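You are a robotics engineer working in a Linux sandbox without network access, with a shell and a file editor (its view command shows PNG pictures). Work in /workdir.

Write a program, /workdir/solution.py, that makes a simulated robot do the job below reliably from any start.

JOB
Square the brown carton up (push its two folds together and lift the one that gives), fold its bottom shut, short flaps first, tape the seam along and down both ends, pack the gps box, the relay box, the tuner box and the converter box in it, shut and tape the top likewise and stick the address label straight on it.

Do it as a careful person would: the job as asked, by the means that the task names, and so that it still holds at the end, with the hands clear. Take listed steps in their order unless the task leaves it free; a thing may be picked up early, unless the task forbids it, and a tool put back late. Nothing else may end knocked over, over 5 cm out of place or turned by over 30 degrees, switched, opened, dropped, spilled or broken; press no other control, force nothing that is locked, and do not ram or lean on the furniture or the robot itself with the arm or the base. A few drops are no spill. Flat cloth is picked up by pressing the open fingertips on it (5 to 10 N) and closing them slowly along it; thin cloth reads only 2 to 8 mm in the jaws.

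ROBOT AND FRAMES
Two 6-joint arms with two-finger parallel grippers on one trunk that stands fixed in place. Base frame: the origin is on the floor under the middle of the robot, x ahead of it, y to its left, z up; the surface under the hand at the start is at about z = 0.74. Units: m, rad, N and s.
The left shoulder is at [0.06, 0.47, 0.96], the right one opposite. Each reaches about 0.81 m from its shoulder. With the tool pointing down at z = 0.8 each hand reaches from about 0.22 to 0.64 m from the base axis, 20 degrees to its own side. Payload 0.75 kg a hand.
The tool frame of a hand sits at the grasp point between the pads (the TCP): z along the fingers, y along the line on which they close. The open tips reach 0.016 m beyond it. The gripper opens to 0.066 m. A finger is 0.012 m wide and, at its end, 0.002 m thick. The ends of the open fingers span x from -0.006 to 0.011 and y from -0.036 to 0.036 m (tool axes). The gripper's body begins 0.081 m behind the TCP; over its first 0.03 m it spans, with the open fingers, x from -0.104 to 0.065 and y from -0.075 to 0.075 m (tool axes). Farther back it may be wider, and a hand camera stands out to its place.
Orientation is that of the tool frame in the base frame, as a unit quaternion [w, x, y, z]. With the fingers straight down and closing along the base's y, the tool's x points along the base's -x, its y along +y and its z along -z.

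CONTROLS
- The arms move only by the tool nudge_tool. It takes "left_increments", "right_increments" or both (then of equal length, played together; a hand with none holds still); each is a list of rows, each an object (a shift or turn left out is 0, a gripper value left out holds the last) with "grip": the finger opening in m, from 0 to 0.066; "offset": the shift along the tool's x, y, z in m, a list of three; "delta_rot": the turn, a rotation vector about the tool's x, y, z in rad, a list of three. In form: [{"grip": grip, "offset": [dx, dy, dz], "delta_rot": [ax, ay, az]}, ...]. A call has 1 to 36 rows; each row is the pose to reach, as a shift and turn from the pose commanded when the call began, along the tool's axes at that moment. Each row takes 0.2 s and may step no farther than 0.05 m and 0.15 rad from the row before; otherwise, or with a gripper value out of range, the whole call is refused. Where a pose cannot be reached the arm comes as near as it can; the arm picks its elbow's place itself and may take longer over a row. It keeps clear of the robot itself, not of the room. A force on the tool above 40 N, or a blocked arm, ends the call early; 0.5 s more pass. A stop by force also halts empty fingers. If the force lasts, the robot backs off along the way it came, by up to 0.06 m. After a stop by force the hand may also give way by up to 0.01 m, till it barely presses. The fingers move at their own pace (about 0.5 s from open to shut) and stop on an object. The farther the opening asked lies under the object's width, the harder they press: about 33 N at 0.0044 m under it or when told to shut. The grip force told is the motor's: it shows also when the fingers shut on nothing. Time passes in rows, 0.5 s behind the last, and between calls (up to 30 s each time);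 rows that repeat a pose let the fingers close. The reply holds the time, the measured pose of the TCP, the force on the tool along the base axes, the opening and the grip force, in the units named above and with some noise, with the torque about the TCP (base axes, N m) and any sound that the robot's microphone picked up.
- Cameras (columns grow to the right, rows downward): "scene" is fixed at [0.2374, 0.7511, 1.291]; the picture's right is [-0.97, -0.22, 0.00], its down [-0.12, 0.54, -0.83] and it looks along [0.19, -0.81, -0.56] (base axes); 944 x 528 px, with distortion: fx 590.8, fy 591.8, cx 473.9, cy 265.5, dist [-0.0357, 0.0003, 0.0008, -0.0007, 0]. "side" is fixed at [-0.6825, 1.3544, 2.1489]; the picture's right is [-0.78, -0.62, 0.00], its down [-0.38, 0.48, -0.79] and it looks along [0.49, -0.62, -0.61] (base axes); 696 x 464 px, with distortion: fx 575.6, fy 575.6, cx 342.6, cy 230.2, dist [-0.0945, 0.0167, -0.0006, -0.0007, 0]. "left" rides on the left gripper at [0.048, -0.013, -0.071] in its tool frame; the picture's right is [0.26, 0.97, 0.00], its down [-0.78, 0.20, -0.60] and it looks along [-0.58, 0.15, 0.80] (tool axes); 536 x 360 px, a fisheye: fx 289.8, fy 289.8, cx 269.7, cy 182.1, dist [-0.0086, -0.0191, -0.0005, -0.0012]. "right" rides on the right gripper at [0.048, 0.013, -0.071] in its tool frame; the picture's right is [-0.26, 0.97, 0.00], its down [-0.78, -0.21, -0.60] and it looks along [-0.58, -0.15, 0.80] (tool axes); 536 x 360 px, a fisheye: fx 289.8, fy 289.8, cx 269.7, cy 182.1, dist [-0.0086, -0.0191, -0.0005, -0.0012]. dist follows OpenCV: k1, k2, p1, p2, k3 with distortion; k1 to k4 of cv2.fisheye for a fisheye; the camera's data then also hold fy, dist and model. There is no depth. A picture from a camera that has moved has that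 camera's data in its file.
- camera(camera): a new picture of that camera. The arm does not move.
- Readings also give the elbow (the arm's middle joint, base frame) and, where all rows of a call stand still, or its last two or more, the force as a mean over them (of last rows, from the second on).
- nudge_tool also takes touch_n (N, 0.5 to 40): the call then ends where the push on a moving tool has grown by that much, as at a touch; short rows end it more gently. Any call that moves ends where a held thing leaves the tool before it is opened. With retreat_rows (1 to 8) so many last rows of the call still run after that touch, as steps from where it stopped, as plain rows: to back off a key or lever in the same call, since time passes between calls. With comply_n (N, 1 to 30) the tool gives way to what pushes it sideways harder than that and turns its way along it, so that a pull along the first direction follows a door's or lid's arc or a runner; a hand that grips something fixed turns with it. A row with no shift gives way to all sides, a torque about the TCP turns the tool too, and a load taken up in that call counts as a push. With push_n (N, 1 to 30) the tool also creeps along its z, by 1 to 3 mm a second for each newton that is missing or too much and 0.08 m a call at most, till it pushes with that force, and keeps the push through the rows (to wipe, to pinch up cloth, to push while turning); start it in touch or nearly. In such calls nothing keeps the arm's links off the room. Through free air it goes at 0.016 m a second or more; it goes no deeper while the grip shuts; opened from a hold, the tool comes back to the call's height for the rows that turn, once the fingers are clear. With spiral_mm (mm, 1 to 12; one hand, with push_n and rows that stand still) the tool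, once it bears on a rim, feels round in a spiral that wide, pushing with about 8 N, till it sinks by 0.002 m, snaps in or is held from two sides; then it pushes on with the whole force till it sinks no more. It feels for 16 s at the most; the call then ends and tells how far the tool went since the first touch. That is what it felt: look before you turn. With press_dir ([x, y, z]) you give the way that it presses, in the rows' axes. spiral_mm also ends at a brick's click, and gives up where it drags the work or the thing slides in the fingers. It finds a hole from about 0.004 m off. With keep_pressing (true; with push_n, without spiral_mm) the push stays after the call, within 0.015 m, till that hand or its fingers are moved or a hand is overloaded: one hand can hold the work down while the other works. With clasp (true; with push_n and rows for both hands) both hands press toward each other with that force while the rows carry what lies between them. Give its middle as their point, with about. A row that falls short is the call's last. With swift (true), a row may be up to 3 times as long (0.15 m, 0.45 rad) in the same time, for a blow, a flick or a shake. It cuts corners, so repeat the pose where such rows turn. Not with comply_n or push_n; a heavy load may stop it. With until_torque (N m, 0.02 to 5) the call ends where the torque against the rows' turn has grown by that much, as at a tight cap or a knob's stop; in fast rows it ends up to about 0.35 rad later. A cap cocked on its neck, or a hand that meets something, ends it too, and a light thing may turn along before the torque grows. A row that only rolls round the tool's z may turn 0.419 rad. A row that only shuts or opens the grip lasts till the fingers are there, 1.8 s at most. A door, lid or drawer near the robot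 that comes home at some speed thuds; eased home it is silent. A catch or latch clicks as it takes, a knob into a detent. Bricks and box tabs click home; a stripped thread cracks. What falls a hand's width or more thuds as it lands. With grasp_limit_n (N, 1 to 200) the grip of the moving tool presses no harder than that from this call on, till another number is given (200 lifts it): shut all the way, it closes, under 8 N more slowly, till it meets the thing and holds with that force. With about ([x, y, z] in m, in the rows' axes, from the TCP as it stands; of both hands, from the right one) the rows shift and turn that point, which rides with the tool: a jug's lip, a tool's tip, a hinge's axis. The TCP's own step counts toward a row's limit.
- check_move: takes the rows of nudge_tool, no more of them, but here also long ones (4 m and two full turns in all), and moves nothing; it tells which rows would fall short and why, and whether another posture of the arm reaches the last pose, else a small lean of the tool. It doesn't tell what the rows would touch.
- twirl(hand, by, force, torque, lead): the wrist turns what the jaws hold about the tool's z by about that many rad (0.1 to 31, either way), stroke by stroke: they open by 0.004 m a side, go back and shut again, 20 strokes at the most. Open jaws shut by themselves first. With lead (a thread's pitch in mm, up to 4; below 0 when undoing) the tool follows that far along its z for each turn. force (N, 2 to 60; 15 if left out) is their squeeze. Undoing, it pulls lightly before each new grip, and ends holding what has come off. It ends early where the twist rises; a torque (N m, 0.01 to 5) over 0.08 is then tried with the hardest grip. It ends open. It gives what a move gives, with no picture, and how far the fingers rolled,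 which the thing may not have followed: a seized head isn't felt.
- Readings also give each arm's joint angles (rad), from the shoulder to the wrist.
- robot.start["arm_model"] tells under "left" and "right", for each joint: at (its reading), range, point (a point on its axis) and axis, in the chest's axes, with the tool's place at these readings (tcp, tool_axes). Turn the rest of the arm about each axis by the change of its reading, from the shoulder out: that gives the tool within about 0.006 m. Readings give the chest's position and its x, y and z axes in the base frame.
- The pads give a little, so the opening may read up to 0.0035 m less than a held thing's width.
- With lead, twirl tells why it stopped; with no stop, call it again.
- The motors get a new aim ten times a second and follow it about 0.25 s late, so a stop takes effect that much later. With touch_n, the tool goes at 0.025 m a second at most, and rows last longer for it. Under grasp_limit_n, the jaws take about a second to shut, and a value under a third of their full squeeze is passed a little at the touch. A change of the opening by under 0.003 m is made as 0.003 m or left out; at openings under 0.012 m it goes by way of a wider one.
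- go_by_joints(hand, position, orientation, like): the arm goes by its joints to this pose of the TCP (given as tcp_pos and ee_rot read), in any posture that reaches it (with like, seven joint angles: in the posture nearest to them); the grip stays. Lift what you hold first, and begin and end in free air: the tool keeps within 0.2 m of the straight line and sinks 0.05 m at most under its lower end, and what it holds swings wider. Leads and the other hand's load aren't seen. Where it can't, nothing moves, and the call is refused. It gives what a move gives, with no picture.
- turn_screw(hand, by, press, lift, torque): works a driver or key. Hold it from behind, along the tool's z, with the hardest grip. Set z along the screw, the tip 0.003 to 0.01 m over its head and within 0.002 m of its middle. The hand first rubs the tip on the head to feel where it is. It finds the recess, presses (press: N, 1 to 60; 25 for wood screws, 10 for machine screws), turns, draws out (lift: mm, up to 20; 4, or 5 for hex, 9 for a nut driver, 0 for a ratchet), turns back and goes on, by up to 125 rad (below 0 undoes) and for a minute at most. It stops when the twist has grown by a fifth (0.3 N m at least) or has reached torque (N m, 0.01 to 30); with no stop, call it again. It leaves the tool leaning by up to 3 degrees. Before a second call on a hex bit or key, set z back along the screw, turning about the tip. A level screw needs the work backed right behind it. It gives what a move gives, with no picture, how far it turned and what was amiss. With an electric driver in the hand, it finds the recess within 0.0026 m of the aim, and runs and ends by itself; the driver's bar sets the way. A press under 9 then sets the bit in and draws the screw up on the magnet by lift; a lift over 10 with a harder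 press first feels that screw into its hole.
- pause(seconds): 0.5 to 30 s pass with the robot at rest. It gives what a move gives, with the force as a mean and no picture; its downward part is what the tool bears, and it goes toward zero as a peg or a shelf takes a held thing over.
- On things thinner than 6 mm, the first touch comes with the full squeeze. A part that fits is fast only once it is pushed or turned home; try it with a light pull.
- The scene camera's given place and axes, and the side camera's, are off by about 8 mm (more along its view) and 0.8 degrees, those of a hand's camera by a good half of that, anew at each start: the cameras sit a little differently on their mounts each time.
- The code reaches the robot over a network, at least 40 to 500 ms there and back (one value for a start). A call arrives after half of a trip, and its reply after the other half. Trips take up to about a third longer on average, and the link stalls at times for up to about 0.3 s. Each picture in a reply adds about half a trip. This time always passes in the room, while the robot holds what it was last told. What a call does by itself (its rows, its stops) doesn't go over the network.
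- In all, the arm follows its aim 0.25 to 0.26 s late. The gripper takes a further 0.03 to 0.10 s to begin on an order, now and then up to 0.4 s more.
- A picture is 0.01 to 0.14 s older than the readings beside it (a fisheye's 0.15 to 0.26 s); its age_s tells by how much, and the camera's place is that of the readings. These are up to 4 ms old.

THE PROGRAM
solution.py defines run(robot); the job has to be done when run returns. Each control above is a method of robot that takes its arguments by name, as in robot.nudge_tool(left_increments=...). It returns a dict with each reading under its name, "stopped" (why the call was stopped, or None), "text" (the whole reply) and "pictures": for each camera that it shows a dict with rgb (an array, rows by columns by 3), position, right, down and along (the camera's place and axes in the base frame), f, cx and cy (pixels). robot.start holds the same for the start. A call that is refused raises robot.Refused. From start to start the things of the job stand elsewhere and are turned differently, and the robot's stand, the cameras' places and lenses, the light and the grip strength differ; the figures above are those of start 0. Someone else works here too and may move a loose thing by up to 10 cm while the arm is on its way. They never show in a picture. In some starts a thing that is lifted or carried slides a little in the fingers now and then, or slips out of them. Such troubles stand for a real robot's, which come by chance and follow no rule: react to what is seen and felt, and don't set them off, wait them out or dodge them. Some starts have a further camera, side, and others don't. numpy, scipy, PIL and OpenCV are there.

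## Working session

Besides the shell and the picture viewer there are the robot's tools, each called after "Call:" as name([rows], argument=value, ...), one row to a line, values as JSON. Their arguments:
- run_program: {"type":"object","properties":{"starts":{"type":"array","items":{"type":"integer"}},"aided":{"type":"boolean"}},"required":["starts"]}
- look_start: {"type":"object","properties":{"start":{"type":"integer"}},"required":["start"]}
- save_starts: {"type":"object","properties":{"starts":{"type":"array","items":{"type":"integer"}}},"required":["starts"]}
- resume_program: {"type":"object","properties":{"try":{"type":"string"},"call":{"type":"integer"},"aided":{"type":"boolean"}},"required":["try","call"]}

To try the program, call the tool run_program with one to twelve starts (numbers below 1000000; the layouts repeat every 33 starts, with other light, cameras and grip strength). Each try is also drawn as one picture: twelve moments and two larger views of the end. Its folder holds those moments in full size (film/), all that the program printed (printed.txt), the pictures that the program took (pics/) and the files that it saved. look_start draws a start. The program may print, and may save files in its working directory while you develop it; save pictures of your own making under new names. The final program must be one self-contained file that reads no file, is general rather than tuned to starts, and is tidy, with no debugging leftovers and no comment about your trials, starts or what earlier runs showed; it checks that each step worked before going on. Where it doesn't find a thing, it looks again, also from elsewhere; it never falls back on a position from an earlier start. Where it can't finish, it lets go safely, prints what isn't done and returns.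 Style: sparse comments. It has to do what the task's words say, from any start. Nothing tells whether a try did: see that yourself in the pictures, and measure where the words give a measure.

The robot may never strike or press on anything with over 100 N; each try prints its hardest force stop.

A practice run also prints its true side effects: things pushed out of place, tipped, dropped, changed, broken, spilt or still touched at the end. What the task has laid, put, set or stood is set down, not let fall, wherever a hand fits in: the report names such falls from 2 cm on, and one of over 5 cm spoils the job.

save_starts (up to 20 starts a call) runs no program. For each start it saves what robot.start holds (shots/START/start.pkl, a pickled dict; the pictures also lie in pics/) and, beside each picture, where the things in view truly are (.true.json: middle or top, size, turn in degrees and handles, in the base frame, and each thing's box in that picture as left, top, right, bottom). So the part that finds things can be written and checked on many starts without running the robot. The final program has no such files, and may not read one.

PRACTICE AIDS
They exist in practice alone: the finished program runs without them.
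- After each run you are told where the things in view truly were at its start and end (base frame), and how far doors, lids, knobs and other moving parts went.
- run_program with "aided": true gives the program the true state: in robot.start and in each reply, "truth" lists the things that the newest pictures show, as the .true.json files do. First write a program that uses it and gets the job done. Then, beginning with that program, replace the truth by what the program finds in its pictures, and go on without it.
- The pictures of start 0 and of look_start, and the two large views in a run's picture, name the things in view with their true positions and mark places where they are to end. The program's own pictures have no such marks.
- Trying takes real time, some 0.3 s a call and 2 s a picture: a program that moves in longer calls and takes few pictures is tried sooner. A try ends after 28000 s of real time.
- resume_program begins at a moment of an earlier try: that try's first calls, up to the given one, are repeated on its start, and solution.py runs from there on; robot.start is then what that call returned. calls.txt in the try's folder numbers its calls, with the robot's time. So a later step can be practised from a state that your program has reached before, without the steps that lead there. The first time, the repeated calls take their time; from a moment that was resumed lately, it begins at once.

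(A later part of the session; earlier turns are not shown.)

View /tmp/m100.png

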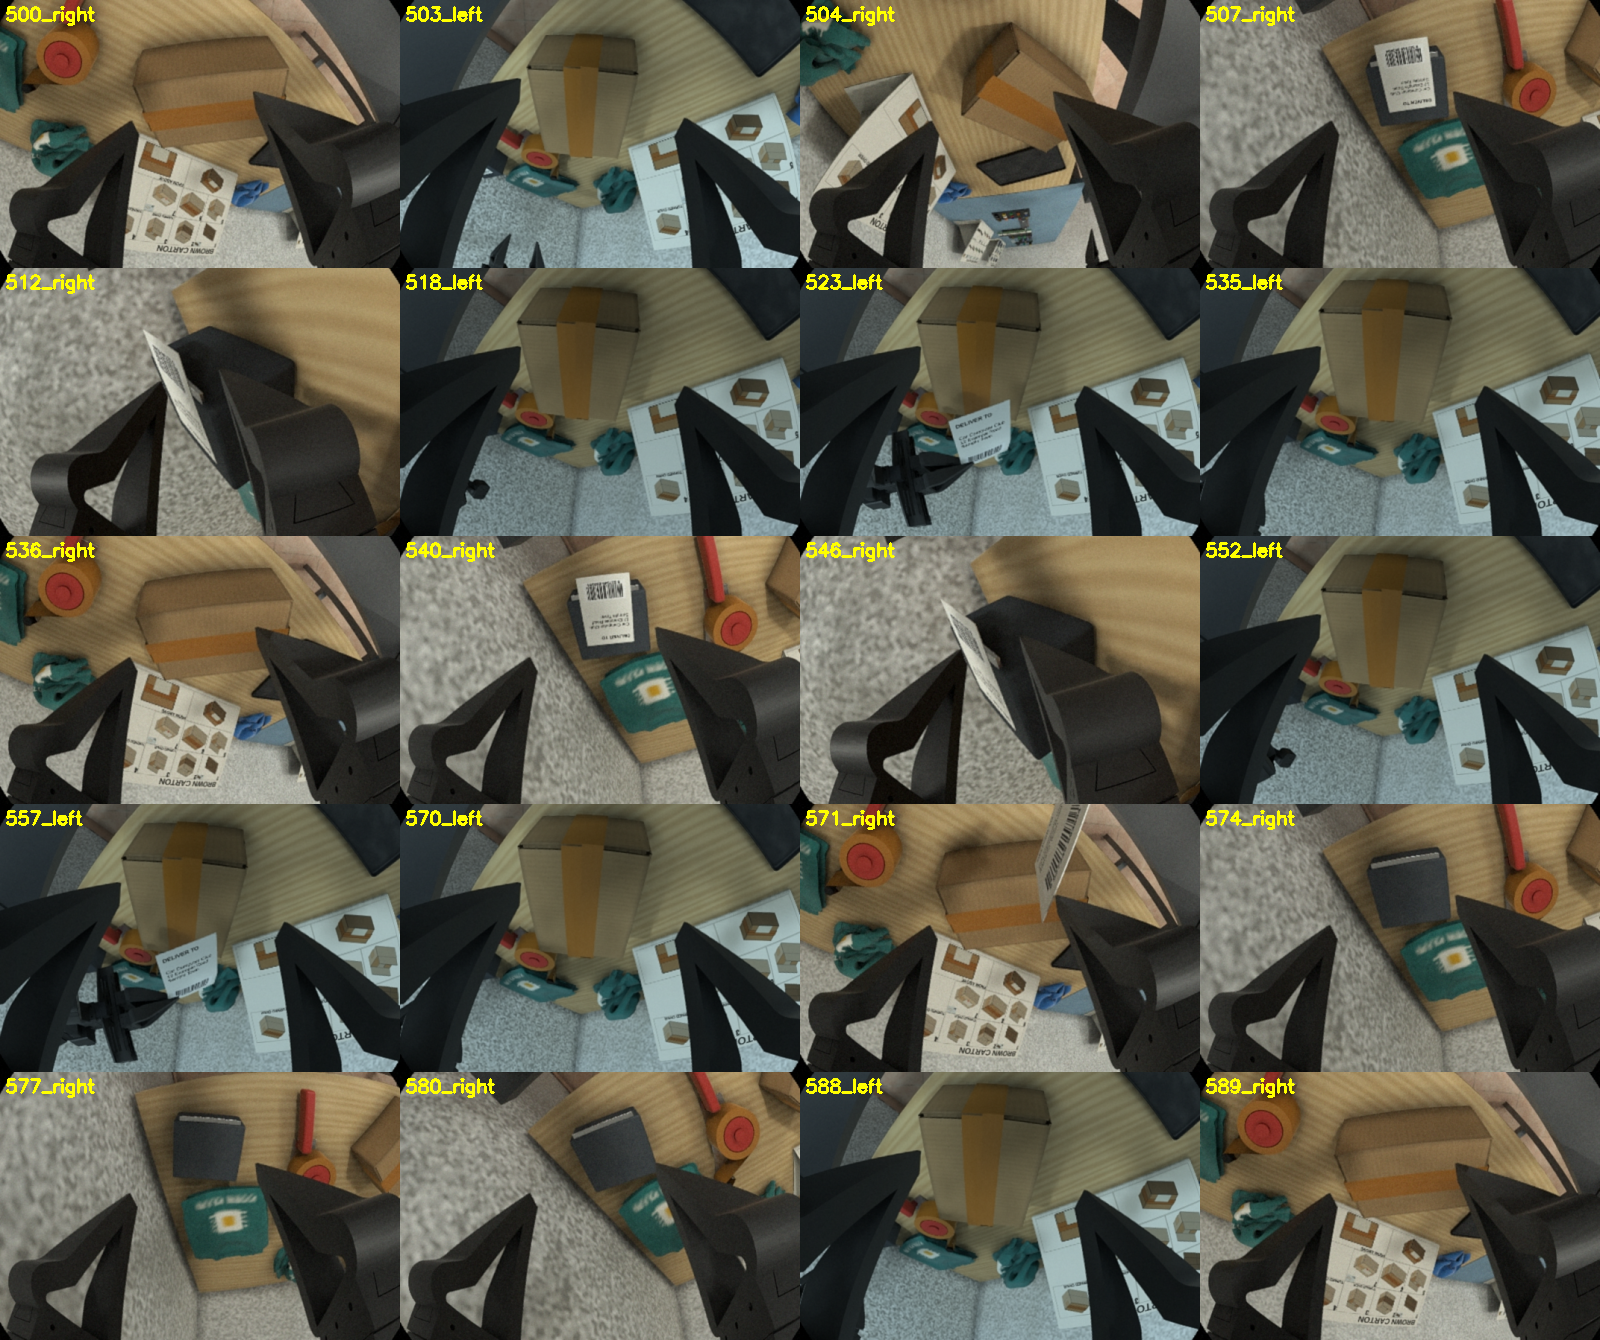

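```bash
cd /workdir; cat fit.py; sed -n 95,210p model.py
```

```text
# ----------------------------------------------------------- fitting shapes

# Brightness and two colour ratios; card differs from wood mostly in red against green.
MIX = np.float32([[0.3, 3.5, 0], [0.6, -3.5, 1], [0.1, 0, -1]])
# Where each colour lies in log(red / green) and log(green / blue), and how widely.
HUES = {"red": (1.05, 0.13, 0.25, 0.2), "orange": (0.5, 0.85, 0.17, 0.22), "green": (-0.8, 0.55, 0.3, 0.2),
        "blue": (-0.6, -0.55, 0.3, 0.2), "white": (0.03, 0.05, 0.1, 0.12), "brown": (0.24, 0.38, 0.15, 0.15),
        "black": (0, 0, 0.3, 0.3)}
LIGHT = {"white": (0.65, 9), "black": (0, 0.35)}

# edges: pairs of points; faces: parallelograms that hide what is behind them; spots: points for each colour.
Shape = namedtuple("Shape", "edges faces spots", defaults=((), {}))
Fit = namedtuple("Fit", "pose form score support")


def blurred(image, sigma):
    return cv2.GaussianBlur(image, (0, 0), sigma)


def levelled(view):
    rgb = view.rgb.astype(np.float32)
    return rgb / np.percentile(rgb[view.free > 0].max(1), 90)


def paint(view, name):
    """Per pixel, how near that colour it is."""
    rgb, hue, (dim, bright) = blurred(levelled(view), 0.7), np.float32(HUES[name]), LIGHT.get(name, (0.12, 9))
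    apart, light = (((-np.diff(np.log(rgb + 0.03)) - hue[:2]) / hue[2:]) ** 2).sum(2), rgb.max(2)
    return np.exp(-0.15 * apart ** 2) * (light > dim) * (light < bright) * view.free


def lines(view):
    """Per pixel, how clearly an edge or a crease runs there, as a vector at twice its angle."""
    mixed = np.log(blurred(levelled(view), 1.1) + 0.06) @ MIX
    x, y, xx, xy, yy = (cv2.Sobel(mixed, -1, *order, scale=1 / (8 if sum(order) == 1 else 3.2))
                        for order in ((1, 0), (0, 1), (2, 0), (1, 1), (0, 2)))
    line = np.dstack([(y * y - x * x + yy * yy - xx * xx).sum(2), -2 * (x * y + xy * (xx + yy)).sum(2)])
    energy = (x * x + y * y + xx * xx + 2 * xy * xy + yy * yy).sum(2)
    line = blurred(line, 0.8) / (blurred(energy, 2.5) + 2 * np.median(energy[view.free > 0]))[..., None]
    return (line - blurred(line, 7)) * view.free[..., None]


def unhidden(points, faces, eye):
    if not len(faces):
        return np.ones(len(points), bool)
    corner, u, v = faces[:, 0], faces[:, 1] - faces[:, 0], faces[:, 3] - faces[:, 0]
    axes = np.linalg.inv(np.stack([u, v, unit(np.cross(u, v))], 2))
    p, e = np.einsum("fij,nfj->nfi", axes, points[:, None] - corner), np.einsum("fij,fj->fi", axes, eye - corner)
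    hit = p + (e - p) * (p[..., 2:] / (p[..., 2:] - e[:, 2:] + 1e-12))
    return ~((p[..., 2] * np.sign(e[:, 2]) < -0.002) & (np.abs(hit[..., :2] - 0.5) < 0.5).all(2)).any(1)


def points_of(shape):
    return np.vstack([shape.edges.reshape(-1, 3), *shape.spots.values()])


def sample(image, pixels):
    return cv2.remap(np.asarray(image, np.float32), np.ascontiguousarray(pixels, np.float32), None, cv2.INTER_LINEAR)


class Match:
    """Rates small changes of a shape's pose and form by how well the pictures bear them out."""

    def __init__(self, clues, build, F, form, blur):
        self.F, self.form, shape = F, np.array(form, float), build(*form)
        points, ends = points_of(shape), 2 * len(shape.edges)
        self.middle = points.mean(0)
        self.points = np.float32(points - self.middle)
        modes = [points_of(build(*(self.form + d))) - points for d in 1e-4 * np.eye(len(form))]
        self.modes = np.float32(modes).reshape(len(form), *points.shape) * 1e4
        self.lever = np.sqrt([1, 1, 1, *((np.cross(np.eye(3)[:, None], self.points) ** 2).sum(2).mean(1)),
                              *(self.modes ** 2).sum(2).max(1)])
        kinds = np.repeat(np.arange(len(shape.spots) + 1), [ends, *map(len, shape.spots.values())])
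        self.views, self.kinds = [], len(shape.spots) + 1
        for view, maps in clues:
            camera = inv(view.frame) @ F
            seen = unhidden(points, np.array(shape.faces), inv(camera)[:3, 3])
            seen[:ends] = np.repeat(seen[:ends].reshape(-1, 2).all(1), 2)
            maps = [blurred(image, blur) for image in maps]
            maps[0] *= max(1, blur / 2)
            self.views.append((view, np.float32(camera @ pose(self.middle)), seen, kinds[seen], maps))

    def changed(self, x):
        return self.F @ pose(self.middle + x[:3], rot(x[3:6])) @ pose(-self.middle), self.form + x[6:]

    def rate(self, X):
        """For the edges and each colour, and each row of changes: the score, and how much of it is in view."""
        (score, most), X = np.zeros((2, self.kinds, len(X))), np.float32(X)
        turns = np.float32(Rotation.from_rotvec(X[:, 3:6]).as_matrix()).transpose(0, 2, 1)
        for view, camera, seen, kinds, maps in self.views:
            points = (self.points[seen] + np.tensordot(X[:, 6:], self.modes[:, seen], 1)) @ turns + X[:, None, :3]
            pixels = view.pixels(points @ camera[:3, :3].T + camera[:3, 3])
            for kind in set(kinds):
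                at = pixels[:, kinds == kind]
                if kind:
                    weight, found = 10, sample(maps[kind], at)
                else:
                    at, (u, v) = (at[:, 1::2] + at[:, ::2]) / 2, (at[:, 1::2] - at[:, ::2]).transpose(2, 0, 1)
                    weight, line = np.hypot(u, v) + 1e-6, sample(maps[0], at)
                    found = (line[..., 0] * (u * u - v * v) + line[..., 1] * 2 * u * v) / weight ** 2
                score[kind] += (weight * found).sum(1)
                most[kind] += (weight * sample(view.free, at)).sum(1)
        return score, most

    def merit(self, X):
        score, most = self.rate(X)
        return score.sum(0) - 0.05 * most[0] - 0.5 * most[1:].sum(0)


def fit(views, build, F, reach, form=()):
    """Seeks the shape build(*form) within `reach` (shift, turn in rad, form) of F, from coarse to fine."""
    random, reach, shape = np.random.default_rng(0), np.array(reach, float), build(*form)
    views = sorted(views, key=lambda view: -sample(view.free, view.project(apply(F, points_of(shape)))[None]).sum())[:8]
    clues = [(view, [lines(view), *(paint(view, name) for name in shape.spots)]) for view in views]
    match = Match(clues, build, F, form, 7)
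    cells = (reach * match.lever / 0.01)[[0, 1, 5]].clip(1)
    X = random.uniform(-1, 1, (50 + 4 * int(cells.prod()), len(reach))) * reach
    X[:, [2, 3, 4, *range(6, len(reach))]] *= 0.3
    X = X[np.argsort(-np.concatenate([match.merit(X[k:k + 1000]) for k in range(0, len(X), 1000)]))][:400]
    centre = np.zeros(len(reach))
    X = np.vstack([centre, X[(norm((X[:, None] - X) * match.lever, axis=2) + np.tri(len(X))).min(0) > 0.012]])
    for blur, step, keep in ((4, 0.006, 32), (2, 0.003, 10), (1, 0.002, 4), (1, 0.0015, 1), (0.3, 0.0008, 1)):
        X = X[:keep]
        if keep == 1:
            (F, form), centre, X = match.changed(X[0]), centre - X[0], 0 * X
        match = Match(clues, build, F, form, blur)
        for shrink in (1, 1, 0.7, 0.5, 0.3):
            moves = random.normal(size=(len(X), 30 + 150 // len(X), len(reach))) * np.minimum(step / match.lever, reach / 2)
            moves[:, 0] = 0
            tried = X[:, None] + shrink * moves * random.uniform(size=moves.shape)
            rating = match.merit(np.vstack(tried)).reshape(len(X), -1) - 3 * (((tried - centre) / (reach + 1e-9)) ** 2).sum(2)
            X = tried[np.arange(len(X)), rating.argmax(1)][np.argsort(-rating.max(1))]
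    score, most = match.rate(X)
    return Fit(*match.changed(X[0]), match.merit(X)[0] - 0.1 * most[0, 0], score[:, 0] / (most[:, 0] + 10))
HUB = vec(-0.1045, 0.0595, 0)
GRASP = pose((-0.182, 0.033, -0.005), pointing(0, 90, 180))


def gun_shape():
    hub, handle = HUB + UP * 0.025, np.array(block(0.0615, 0.0106, -0.0135, 0.0135)) + vec(-0.23, 0.033, 0)
    edges = [outline(ring(hub, radius, 48), 1) for radius in (0.0368, 0.0528)] + [outline(handle[0], 10)]
    red = np.vstack([ring(hub, 0.028, 12), dots(handle[0], np.linspace(0.1, 0.9, 8), (0.2, 0.8))])
    return Shape(np.vstack(edges), handle, {"red": red, "orange": ring(hub, 0.046, 16)})


def overturned_gun():
    """On its other side a steel plate covers half of the roll, and the handle dips."""
    gun, plate = gun_shape(), level(0.055, 0.0275, 0.029) + vec(-0.123, 0.046, 0)
    shape = Shape(np.vstack([gun.edges, outline(plate, sides=[0, 2, 3])]), [*gun.faces, plate], gun.spots)
    return moved(shape, pose(UP * 0.007, Ry(-4) @ np.diag([1, -1, 1])))


def band_shape():
    """The gun as it is seen from ahead: the tape on its roll and its roller."""
    bands = [ring(HUB, 0.0528, 24), ring(0 * HUB, 0.0125, 6)]
    faces = [panel(a - UP * 0.03, c - a, UP * 0.06) for band in bands for a, c in zip(band, np.roll(band, -1, 0))]
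    return Shape(np.vstack([outline(band + UP * z, 1) for band in bands for z in (-0.0245, 0.0245)]), faces,
                 {"orange": np.vstack([band + UP * z for band in bands for z in (-0.02, 0.02)])})


def moved(shape, T):
    return Shape(apply(T, shape.edges), apply(T, shape.faces), {name: apply(T, spots) for name, spots in shape.spots.items()})


def label_shape():
    face = level(0.057, 0.038, 0)
    return Shape(outline(face), (), {"white": outline(face * 0.92, 4)[:, 0]})


def tray_shape():
    rim = level(0.1, 0.135, 0.008)
    return Shape(outline(rim), (), {"black": outline(rim * vec(0.94, 0.95, 1), 5)[:, 0]})


# A thing's shape, its height, the share of its edges that must be seen, its usual form and how far that may differ.
Look = namedtuple("Look", "build z need form give", defaults=((), ()))
LOOKS = {"flat carton": Look(flat_carton, TABLE, 0.17),
         "tube": Look(partial(lying, BOTTOM), TABLE, 0.22, (0,), (0.25,)),
         "upturned carton": Look(partial(carton, BOTTOM), TABLE, 0.2, (0,), (0.15,)),
         "tucked bottom": Look(partial(carton, BOTTOM), TABLE, 0.25, (0, 94), (0.15, 12)),
         "shut bottom": Look(partial(carton, BOTTOM, shorts=90, longs=90), TABLE, 0.3, (0,), (0.15,)),
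         "ajar bottom": Look(partial(carton, BOTTOM), TABLE, 0.25, (0, 94, 45), (0.15, 5, 25)),
         "taped bottom": Look(partial(taped, BOTTOM), TABLE, 0.28, (0,), (0.1,)),
         "lying carton": Look(partial(lying, TOP), TABLE, 0.22, (0,), (0.1,)),
         "open carton": Look(partial(carton, TOP), TABLE, 0.2, (0,), (0.1,)),
         "tucked top": Look(partial(carton, TOP), TABLE, 0.25, (0, 94), (0.1, 12)),
         "shut top": Look(partial(carton, TOP, shorts=90, longs=90), TABLE, 0.3, (0,), (0.1,)),
         "ajar top": Look(partial(carton, TOP), TABLE, 0.25, (0, 94, 45), (0.1, 5, 25)),
         "taped top": Look(partial(taped, TOP), TABLE, 0.28, (0,), (0.1,)),
         "tape gun": Look(gun_shape, TABLE + 0.029, 0.5),
         "overturned tape gun": Look(overturned_gun, TABLE + 0.029, 0.5),
         "label": Look(label_shape, TABLE + 0.075, 0.5),
         "tray": Look(tray_shape, TABLE, 0.4),
         **{name: Look(partial(box_shape, name), TABLE + 0.004, 0.4) for name in BOXES}}


def middle(name, F):
    points = points_of(LOOKS[name].build(*LOOKS[name].form))
    return apply(F, (points.min(0) + points.max(0)) / 2)


def find(views, hopes, reach=0.13, turn=35):
    """hopes: where each of some things, or states of a thing, would be. Gives the name and pose of the one that is seen."""
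    fits = {}
    for name, near in hopes.items():
        build, z, need, form, give = LOOKS[name]
        found = fit(views, build, pose((*near[:2, 3], z), near[:3, :3]),
                    (reach, reach, min(0.001 * len(views) ** 2, 0.008), 0, 0, np.radians(turn), *give), form)
        if found.support[0] > need + 0.3 * (found.support[1:].min() < 0.3):
            fits[name] = found
    name = max(fits, key=lambda name: fits[name].score, default=None)
    return name, name and fits[name].pose


def find_held(view, held):
    """Corrects the tool's pose in the frame of the gun, which sits askew in the grip; the view is in the tool's frame."""
    facing = pose(R=np.roll(np.eye(3), -1, 0))
    found = fit([view], lambda: moved(band_shape(), inv(facing)), inv(held) @ facing, (0.03, 0.012, 0.012, 0, 0.2, 0.15))
    if found.support.min() < 0.35:
        return held
    D = held @ found.pose @ inv(facing)
    return inv(pose(D[:3, 3] * UP, D[:3, :3])) @ held


def tape_cover(views, F, rim):
    """Along the seam and down both ends: by how many degrees the hue, which glare leaves alone, is redder than the card's."""
    places = [(y, 0.002) for y in np.linspace(-0.1, 0.1, 9)] + list(product((-0.1135, 0.1135), (-0.009, -0.027)))
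    across = np.r_[np.linspace(-0.01, 0.01, 8), np.linspace(0.046, 0.062, 4), -np.linspace(0.046, 0.062, 4)]
    spots = vec(*((x, y, rim + z) for y, z in places for x in across))
    faces, cover = np.array(carton(rim, 0, 90, 90).faces), 0
    for view in views:
        pixels = view.project(apply(F, spots))[None]
        seen = (sample(view.free, pixels)[0] > 0.9) & unhidden(spots, faces, (inv(F) @ view.frame)[:3, 3])
        steps = -np.diff(np.median(sample(blurred(np.float32(view.rgb), 1), pixels).reshape(-1, 2, 8, 3), 2) ** 2.2)
        tape, beside = np.degrees(np.arctan2(steps[..., 0], steps[..., 1])).T
        cover = np.maximum(cover, (tape - beside) * (seen.reshape(-1, 16).mean(1) > 0.7))
    return cover


def colour_inside(view, F, colour):
    """The share of the open carton's inside that shows this colour."""
    spots = dots(level(0.06, 0.095, 0.03), np.linspace(0, 1, 30), np.linspace(0, 1, 45))
    seen = unhidden(spots, np.array(carton(TOP, 0).faces), (inv(F) @ view.frame)[:3, 3])
    shown = sample(paint(view, colour), view.project(apply(F, spots))[None])[0]
    return np.mean((shown > (0.7 if colour in ("red", "orange") else 0.03)) & seen)


def label_near(views, L, droop):
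    found = fit(views, label_shape, L, (0.025, 0.025, 0.004, droop, droop, 0.3))
    return found.pose if found.support[0] > 0.3 and found.support[1] > 0.4 else None
```

```bash
cd /workdir; cat core.py; cat runs/150_start100/pics/523_left.json
```

```text
"""Squares up a carton, tapes its bottom, packs four boxes, tapes its top and labels it."""
from collections import namedtuple
from contextlib import contextmanager, suppress
from functools import partial
from itertools import combinations, product

import cv2
import numpy as np
from numpy.linalg import norm
from scipy.optimize import least_squares
from scipy.spatial.transform import Rotation

HANDS = ("left", "right")
UP = np.array([0.0, 0.0, 1.0])


class Failed(Exception):
    pass


class Stopped(Failed):
    pass


# ---------------------------------------------------------------- geometry

def vec(*a):
    return np.array(a, float)


def unit(v):
    return v / norm(v, axis=-1, keepdims=True)


def wrap(deg, period=360):
    return (deg + period / 2) % period - period / 2


def cos(deg):
    return np.cos(np.radians(deg))


def sin(deg):
    return np.sin(np.radians(deg))


def rot(v):
    return cv2.Rodrigues(np.asarray(v, float))[0]


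def rotvec(R):
    return Rotation.from_matrix(R).as_rotvec()


def Rx(deg):
    c, s = cos(deg), sin(deg)
    return np.array([[1, 0, 0], [0, c, -s], [0, s, c]])


def Ry(deg):
    c, s = cos(deg), sin(deg)
    return np.array([[c, 0, s], [0, 1, 0], [-s, 0, c]])


def Rz(deg):
    c, s = cos(deg), sin(deg)
    return np.array([[c, -s, 0], [s, c, 0], [0, 0, 1]])


def pose(p=(0, 0, 0), R=np.eye(3)):
    T = np.eye(4)
    T[:3, :3], T[:3, 3] = R, p
    return T


def inv(T):
    return pose(-T[:3, :3].T @ T[:3, 3], T[:3, :3].T)


def apply(T, points):
    return np.asarray(points, float) @ T[:3, :3].T + T[:3, 3]


def shifted(T, d):
    return pose(T[:3, 3] + d, T[:3, :3])


def heading(v):
    return np.degrees(np.arctan2(v[1], v[0]))


def blend(A, B, t):
    Ra = A[:3, :3]
    return pose(A[:3, 3] * (1 - t) + B[:3, 3] * t, Ra @ rot(rotvec(Ra.T @ B[:3, :3]) * t))


def gap(A, B):
    return norm(A[:3, 3] - B[:3, 3]), norm(rotvec(A[:3, :3].T @ B[:3, :3]))


def pointing(azimuth, pitch, roll=0):
    """Tool attitude; at roll 0 the jaws close level and the camera is underneath."""
    return Rz(azimuth) @ Ry(pitch + 90) @ Rz(roll)


def tips_at(p, R, side=0.0):
    """Tool pose that puts the finger ends, or a point `side` along the jaws from them, at p."""
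    return pose(p - R @ vec(0, side, TIP), R)


# -------------------------------------------------------------- kinematics

SIDE = {"left": -1, "right": 1}
SHOULDER = {"left": vec(0.06, 0.47, 0.96), "right": vec(0.06, -0.47, 0.96)}
UPPER, FORE, HAND, REACH = np.hypot(0.3, 0.05955), 0.3, 0.1997, 0.6
CRANK = np.arctan2(0.05955, 0.3)
LOW = vec(-3.05, -1.81, 0.04, -3.05, -1.83, -3.05)
HIGH = vec(3.05, 1.22, 3.10, 3.05, 2.19, 3.05)
TIP, OPEN = 0.016, 0.066
# How the soft joints come to rest beside their aim: a fixed part, and a part for each N m of the arm's weight.
SAG = np.array([[0, 3.2, 3.3, 0, -1, 0], [0, 1.38, 0.91, 10, 8, 0]]) / 1000
DRAG = np.array([[2, 2.7, 3.7, 1.8, 2.4, 2], [0, 0.93, 0.71, 1.4, 2.2, 6]]) / 1000
STIFF = vec(70, 240, 225, 80, 190, 10)
NO_PUSH = np.zeros(3)


def forward(hand, q):
    s, d = SIDE[hand], np.degrees(q)
    waist = Rz(s * d[0])
    elbow = SHOULDER[hand] + UPPER * waist @ vec(np.sin(q[1] + CRANK), 0, np.cos(q[1] + CRANK))
    fore = waist @ Ry(d[1] + d[2] - 90)
    R = fore @ Rx(s * d[3]) @ Ry(d[4]) @ Rx(s * d[5]) @ Ry(90)
    return pose(elbow + FORE * fore[:, 0] + HAND * R[:, 2], R)


def inverse(hand, T, flip=1):
    s, R = SIDE[hand], T[:3, :3]
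    w = T[:3, 3] - HAND * R[:, 2] - SHOULDER[hand]
    d = norm(w)
    if not 0.08 < d < UPPER + FORE - 0.002:
        return None
    yaw = np.arctan2(w[1], w[0])
    q1 = np.arccos(w[2] / d) - np.arccos((UPPER ** 2 + d * d - FORE ** 2) / (2 * UPPER * d)) - CRANK
    q2 = np.pi + CRANK - np.arccos((UPPER ** 2 + FORE ** 2 - d * d) / (2 * UPPER * FORE))
    M = (Rz(np.degrees(yaw)) @ Ry(np.degrees(q1 + q2) - 90)).T @ R @ Ry(-90)
    return vec(s * yaw, q1, q2, s * np.arctan2(flip * M[1, 0], -flip * M[2, 0]),
               flip * np.arccos(np.clip(M[0, 0], -1, 1)), s * np.arctan2(flip * M[0, 1], flip * M[0, 2]))


def jacobian(hand, q, point):
    """How a point that rides with the tool moves with each joint."""
    def tips(q):
        return apply(forward(hand, q), point)
    return np.column_stack([(tips(q + d) - tips(q - d)) / 2e-4 for d in 1e-4 * np.eye(6)])


def own_weight(hand, q):
    upper, fore = 6.3 * np.sin(q[1] + CRANK), 2.9 * np.sin(q[1] + q[2])
    return vec(0, upper + fore, fore, 0, 0, 0) - 9.3 * jacobian(hand, q, (0, 0, -0.11))[2]


class Arm:
    """One arm. Poses are true ones: the readings corrected by `offsets` and `shift`."""

    def __init__(self, hand):
        self.hand = hand
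        self.offsets, self.shift = np.zeros(6), np.zeros(3)
        self.trim, self.slip, self.push = np.zeros(6), np.zeros(6), NO_PUSH
        self.working, self.burden, self.grip = vec(0, 0, TIP), None, OPEN
        self.mount = self.read = self.aim = self.sent = self.width = self.squeeze = None

    def true_pose(self, q):
        return shifted(forward(self.hand, q + self.offsets), self.shift)

    def postures(self, T, flip=0):
        found = [inverse(self.hand, shifted(T, -self.shift), f) for f in ((flip,) if flip else (1, -1))]
        found = [q - self.offsets for q in found if q is not None]
        return [q for q in found if np.all(q > LOW + 0.02) and np.all(q < HIGH - 0.02)]

    def leaned(self, T):
        """Where the wrist would be too far out, the tool leans a little about its working point."""
        point = apply(T, self.working)
        out, lever = point - self.shift - SHOULDER[self.hand], T[:3, :3] @ (self.working + vec(0, 0, HAND))
        most = (out @ out + lever @ lever - REACH ** 2) / (2 * norm(out) * norm(lever))
        excess = np.arccos(np.clip(unit(out) @ unit(lever), -1, 1)) - np.arccos(np.clip(most, -1, 1))
        return pose(point, rot(unit(np.cross(lever, out)) * min(excess, 0.3))) @ shifted(T, -point) if excess > 0 else T

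    def need(self, T, near=(0, 0, 0, 0, 0, 0), flip=0):
        found = self.postures(self.leaned(T), flip)
        if not found:
            raise Failed("the %s hand cannot reach %s" % (self.hand, T[:3, 3].round(3)))
        return min(found, key=lambda q: norm(q - near))

    def follow(self, T, last):
        """The next joints on a path. Where the wrist is nearly straight, the attitude yields a little."""
        q = self.need(T, last)
        if np.abs(q - last).max() < 0.2:
            return q

        def miss(x):
            D = inv(T) @ self.true_pose(x)
            return np.r_[D[:3, 3] + (D[:3, :3] - np.eye(3)) @ self.working, 0.03 * rotvec(D[:3, :3]), 0.002 * (x - last)]
        fit = least_squares(miss, np.clip(last, LOW + 0.02, HIGH - 0.02), bounds=(LOW, HIGH), max_nfev=8)
        if norm(fit.fun[:6]) > 0.005:
            raise Failed("the %s wrist would pass its limit" % self.hand)
        return fit.x

    @property
    def at(self):
        return self.true_pose(self.read)

    @property
    def goal(self):
        return self.true_pose(self.aim)

    @property
    def lag(self):
        return self.goal[:3, 3] - self.at[:3, 3]

    def holds(self, width):
        return abs(self.width - width) < 0.006 and self.squeeze > 2

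    def command(self, q, push=NO_PUSH):
        """The pose to send so that the arm stands at q and bears on the work with `push`."""
        self.slip = np.clip(self.slip + (q - self.aim) / 0.004, -1, 1)
        self.aim, self.push = q, push
        torque = jacobian(self.hand, q, self.working).T @ push if push.any() else 0
        if self.burden:
            weight, centre = self.burden
            torque = torque + jacobian(self.hand, q, centre)[2] * weight
        weight = own_weight(self.hand, q)
        drag = (DRAG[0] + DRAG[1] * np.abs(weight - torque)) * self.slip
        return forward(self.hand, q - SAG[0] - SAG[1] * weight + drag + self.trim + torque / STIFF)

    def increments(self, steps):
        rows, base = [], inv(self.sent)
        for self.sent, grip in steps:
            step = base @ self.sent
            rows.append({"offset": step[:3, 3].tolist(), "delta_rot": rotvec(step[:3, :3]).tolist()})
            if grip is not None and grip != self.grip:
                rows[-1]["grip"] = self.grip = float(np.clip(grip, 0, OPEN))
        return rows


Way = namedtuple("Way", "pose grip push", defaults=(None, NO_PUSH))


class Bot:
    def __init__(self, robot):
        self.robot, self.put_back = robot, None
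        self.arm = {h: Arm(h) for h in HANDS}
        self.left, self.right = self.arm["left"], self.arm["right"]
        self.take(robot.start)
        for h in HANDS:
            self.sync(h)

    def take(self, reply):
        self.reply = reply
        for h, arm in self.arm.items():
            arm.read = np.delete(reply[h + "_joint angles"], 2)
            arm.width, arm.squeeze = reply[h + "_gripper_width"], reply[h + "_gripper_force"]
            arm.force = np.array(reply[h + "_ft_force"])  #D

    def sync(self, hand):
        """Rows count from the commanded pose, so give the arm a known one where it stands."""
        arm = self.arm[hand]
        arm.aim, arm.slip, arm.trim, arm.grip = arm.read, np.zeros(6), np.zeros(6), arm.width
        arm.sent = arm.command(arm.read)
        x, y, z, w = Rotation.from_matrix(arm.sent[:3, :3]).as_quat().tolist()
        try:
            self.take(self.robot.go_by_joints(hand=hand, position=arm.sent[:3, 3].tolist(), orientation=[w, x, y, z],
                                              like=np.insert(arm.read, 2, 0).tolist()))
        except self.robot.Refused:
            arm.sent = forward(hand, arm.read)

    def play(self, rows, **options):
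        """rows: for each hand, equally many (joints, grip, push)."""
        arms = [self.arm[h] for h in rows]
        steps, last = [], [arm.sent for arm in arms]
        for row in zip(*rows.values()):
            poses = [arm.command(q, push) for arm, (q, _, push) in zip(arms, row)]
            parts = 1 + int((np.array(list(map(gap, last, poses))) / (0.049, 0.148)).max())
            steps += [[(blend(A, B, (k + 1) / parts), grip) for A, B, (_, grip, _) in zip(last, poses, row)] for k in range(parts)]
            last = poses
        for first in range(0, len(steps), 36):
            call = {arm.hand + "_increments": arm.increments(part) for arm, part in zip(arms, zip(*steps[first:first + 36]))}
            try:
                self.take(self.robot.nudge_tool(**call, **options))
                why = self.reply["stopped"] or next((k for k in self.reply if "out of reach" in k), None)
            except self.robot.Refused as refusal:
                why = refusal
            if why:
                for h in rows:
                    self.sync(h)
                raise Stopped(why)
        for h in rows:
            arm = self.arm[h]
            if abs(arm.aim[3] - arm.read[3]) > 1:
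                arm.aim = arm.need(arm.goal, arm.read)

    def swing(self, flips={}, **paths):
        """Through free air, joint by joint; flips may tell for a hand which way its wrist is to bend."""
        for speed in (0.15, 0.1, 0.06):
            try:
                return self.move(speed, True, flips, **paths)
            except Stopped:
                if speed < 0.1:
                    raise

    def move(self, speed=0.17, by_joints=False, flips={}, hold=1, squeeze=None, **paths):
        """Each hand gets a pose, a Way or a list of them; the hands pass their waypoints together."""
        paths = {h: [w if isinstance(w, Way) else Way(w) for w in (p if isinstance(p, list) else [p])]
                 for h, p in paths.items()}
        rows = {h: [(self.arm[h].aim, self.arm[h].grip, self.arm[h].push)] for h in paths}
        for k in range(max(map(len, paths.values()))):
            ends = {h: p[min(k, len(p) - 1)] for h, p in paths.items()}
            far, turn = np.max([gap(self.arm[h].true_pose(rows[h][-1][0]), w.pose) for h, w in ends.items()], axis=0)
            steps = 12 if by_joints else 1 + int(max(far / 0.02, turn / 0.06))
            legs = {h: self.leg(self.arm[h], rows[h][-1][0], w.pose, steps, by_joints, flips.get(h, 0))
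                    for h, w in ends.items()}
            clock = np.cumsum([0, *np.max([self.pace(self.arm[h], legs[h], speed) for h in paths], axis=0)])
            n = max(1, int(clock[-1] + 0.95)) + max(int(norm(w.push - rows[h][-1][2]) / 3) for h, w in ends.items())
            for h, w in ends.items():
                _, grip, push = rows[h][-1]
                wider = 0 if w.grip is None else w.grip - grip
                for t in np.arange(1, n + 1) / n:
                    q = vec(*(np.interp(t * clock[-1], clock, joint) for joint in legs[h].T))
                    rows[h].append((q, grip + wider * t, push + (w.push - push) * t))
        self.play({h: r[1:] + r[-1:] * hold for h, r in rows.items()}, **({"grasp_limit_n": squeeze} if squeeze else {}))

    @staticmethod
    def leg(arm, q, T, steps, by_joints, flip):
        if by_joints:
            qs = np.linspace(q, arm.need(T, q / 3, flip), steps + 1)
            tips = np.array([forward(arm.hand, q)[:3, 3] for q in qs]) - SHOULDER[arm.hand]
            dip = np.linspace(tips[0, 2], tips[-1, 2], steps + 1) - tips[:, 2]
            qs[:, 1] -= np.maximum(dip, 0) / norm(tips[:, :2], axis=1)
            return qs
        qs, start = [q], arm.true_pose(q)
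        for k in range(steps):
            qs.append(arm.follow(blend(start, T, (k + 1) / steps), qs[-1]))
        return np.array(qs)

    @staticmethod
    def pace(arm, qs, speed):
        """Rows for each step of a leg. Far out the arm droops, and must go slowly so as not to count as blocked."""
        Ts = np.array([forward(arm.hand, q) for q in qs])
        far, turn = np.transpose([gap(a, b) for a, b in zip(Ts, Ts[1:])])
        rise = np.diff(Ts[:, 2, 3]) / (far + 1e-9)
        droop = vec(*(own_weight(arm.hand, q)[1] for q in qs[1:])) ** 2 * (0.00023 if arm.burden else 0.00016)
        speed = np.clip((0.05 - droop * (0.6 + 0.4 * rise)) / 0.25, 0.02, speed)
        return np.max([far / (0.2 * speed), turn / 0.11, np.abs(np.diff(qs, axis=0)).max(1) / 0.2], axis=0) + 1e-6

    def settle(self, *hands, tol=0.001):
        """In free air, trim away what is left between aim and reading."""
        for _ in range(2):
            arms = [self.arm[h] for h in hands if norm(self.arm[h].lag) > tol]
            for arm in arms:
                arm.trim = np.clip(arm.trim + 0.8 * (arm.aim - arm.read), -0.03, 0.03)
            if arms:
                self.play({arm.hand: [(arm.aim, None, NO_PUSH)] * 2 for arm in arms})

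    def bear(self, hand, push, reach=0.02):
        """Press on what the hand touches, following it by up to `reach` where it gives way."""
        arm, way, gone = self.arm[hand], unit(push), 0.0
        for _ in range(4):
            step = min(-arm.lag @ way, reach - gone)
            if abs(step) < 0.001 and np.allclose(arm.push, push):
                break
            gone += step
            self.move(speed=0.05, **{hand: Way(shifted(arm.goal, way * step), push=push)})
{"position": [0.2403, 0.1794, 1.068], "right": [0.6929, 0.7187, -0.0568], "down": [0.4437, -0.3631, 0.8194], "along": [0.5683, -0.5929, -0.5706], "f": 289.8, "cx": 269.7, "cy": 182.1, "fy": 289.8, "dist": [-0.0086, -0.0191, -0.0005, -0.0012], "model": "fisheye", "age_s": 0.176}
```

```bash
cd /workdir; grep -n "def label_show" -A22 *.py | head -60; cat go; for s in 101 102 103; do ls runs/150_start$s/pics/*.png | tail -10 | xargs -n1 basename | tr '\n' ' '; echo; done
```

```text
aid.py:46:def label_show(t='', B=np.eye(4)):
aid.py-47-    if TRUTH: l = TRUTH['address label']; print('   label', t, (apply(inv(B), l['centre']) * 1000).round(), 'yaw %.0f' % (l['yaw'] - heading(B[:3, 0])), l['tilt'], (vec(*l['foot_top_z']) - B[2, 3]) * 1000)
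aid.py-48-def look(b, *hands):
aid.py-49-    v = _look(b, *hands); f = traceback.extract_stack()[-2]; FINDS.append(('look', v, (f.name, b.robot.n), None, None, dict(TRUTH))); return v
aid.py-50-_cover = tape_cover
aid.py-51-def tape_cover(views, F, rim):
aid.py-52-    if DRY: return np.ones(13) * 9
aid.py-53-    c = _cover(views, F, rim); print('   cover', ''.join('%d' % min(9, x) for x in c)); FINDS.append(('cover', views, (F, rim), c, None, dict(TRUTH))); return c
aid.py-54-_inside, _near = colour_inside, label_near
aid.py-55-def colour_inside(view, F, colour):
aid.py-56-    c = {k.colour: _inside(view, F, k.colour) for k in BOXES.values()}; print('   inside', colour, *('%s %.3f' % kv for kv in c.items())); return c[colour]
aid.py-57-def label_near(views, L, droop):
aid.py-58-    if DRY: return L
aid.py-59-    F = _near(views, L, droop); D = inv(L) @ FITS[-1].pose; print('   labelfit', FITS[-1].support.round(2), (D[:3, 3] * 1000).round(), np.degrees(rotvec(D[:3, :3])).round()); FINDS.append(('label', views, (L, droop), F, None, dict(TRUTH))); return F
aid.py-60-_cal = calibrate
aid.py-61-def calibrate(*a): n = _cal(*a); print('inliers', n); return n
--
aid_old.py:33:def label_show(t='', B=np.eye(4)):
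aid_old.py-34-    l = TRUTH['address label']; print('   label', t, (apply(inv(B), l['centre']) * 1000).round(), 'yaw %.0f' % (l['yaw'] - heading(B[:3, 0])), l['tilt'], (vec(*l['foot_top_z']) - B[2, 3]) * 1000)
aid_old.py-35-_look = look
aid_old.py-36-def look(b, *hands):
aid_old.py-37-    v = _look(b, *hands); f = traceback.extract_stack()[-2]; record('look', v, (f.name, b.robot.n), None); return v
#!/bin/bash
# go            -> whole job;   go RUN CALL 'python code' -> resume
if [ -z "$1" ]; then cat > main.py <<X
@safe
def run(robot):
    b = Bot(Spy(robot))
    for step in STEPS[:${N:-99}]: step(b); show(b, '== ' + step.__name__)
X
else cat > main.py <<X
@safe
def run(robot):
    b = resumed(robot, '$1', $2)
    $3
    for step in STEPS[${4:-99}:${N:-99}]: step(b); show(b, '== ' + step.__name__)
X
fi
./mk see.py cal.py fit.py model.py ${EYES:-aid.py} job.py ${X:-} main.py
506_left.png 507_right.png 510_right.png 516_right.png 523_left.png 528_left.png 539_left.png 540_right.png 550_left.png 551_right.png 
495_left.png 496_right.png 499_right.png 505_right.png 512_left.png 517_left.png 528_left.png 529_right.png 539_left.png 540_right.png 
516_left.png 517_right.png 520_right.png 526_right.png 533_left.png 538_left.png 549_left.png 550_right.png 560_left.png 561_right.png 
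```

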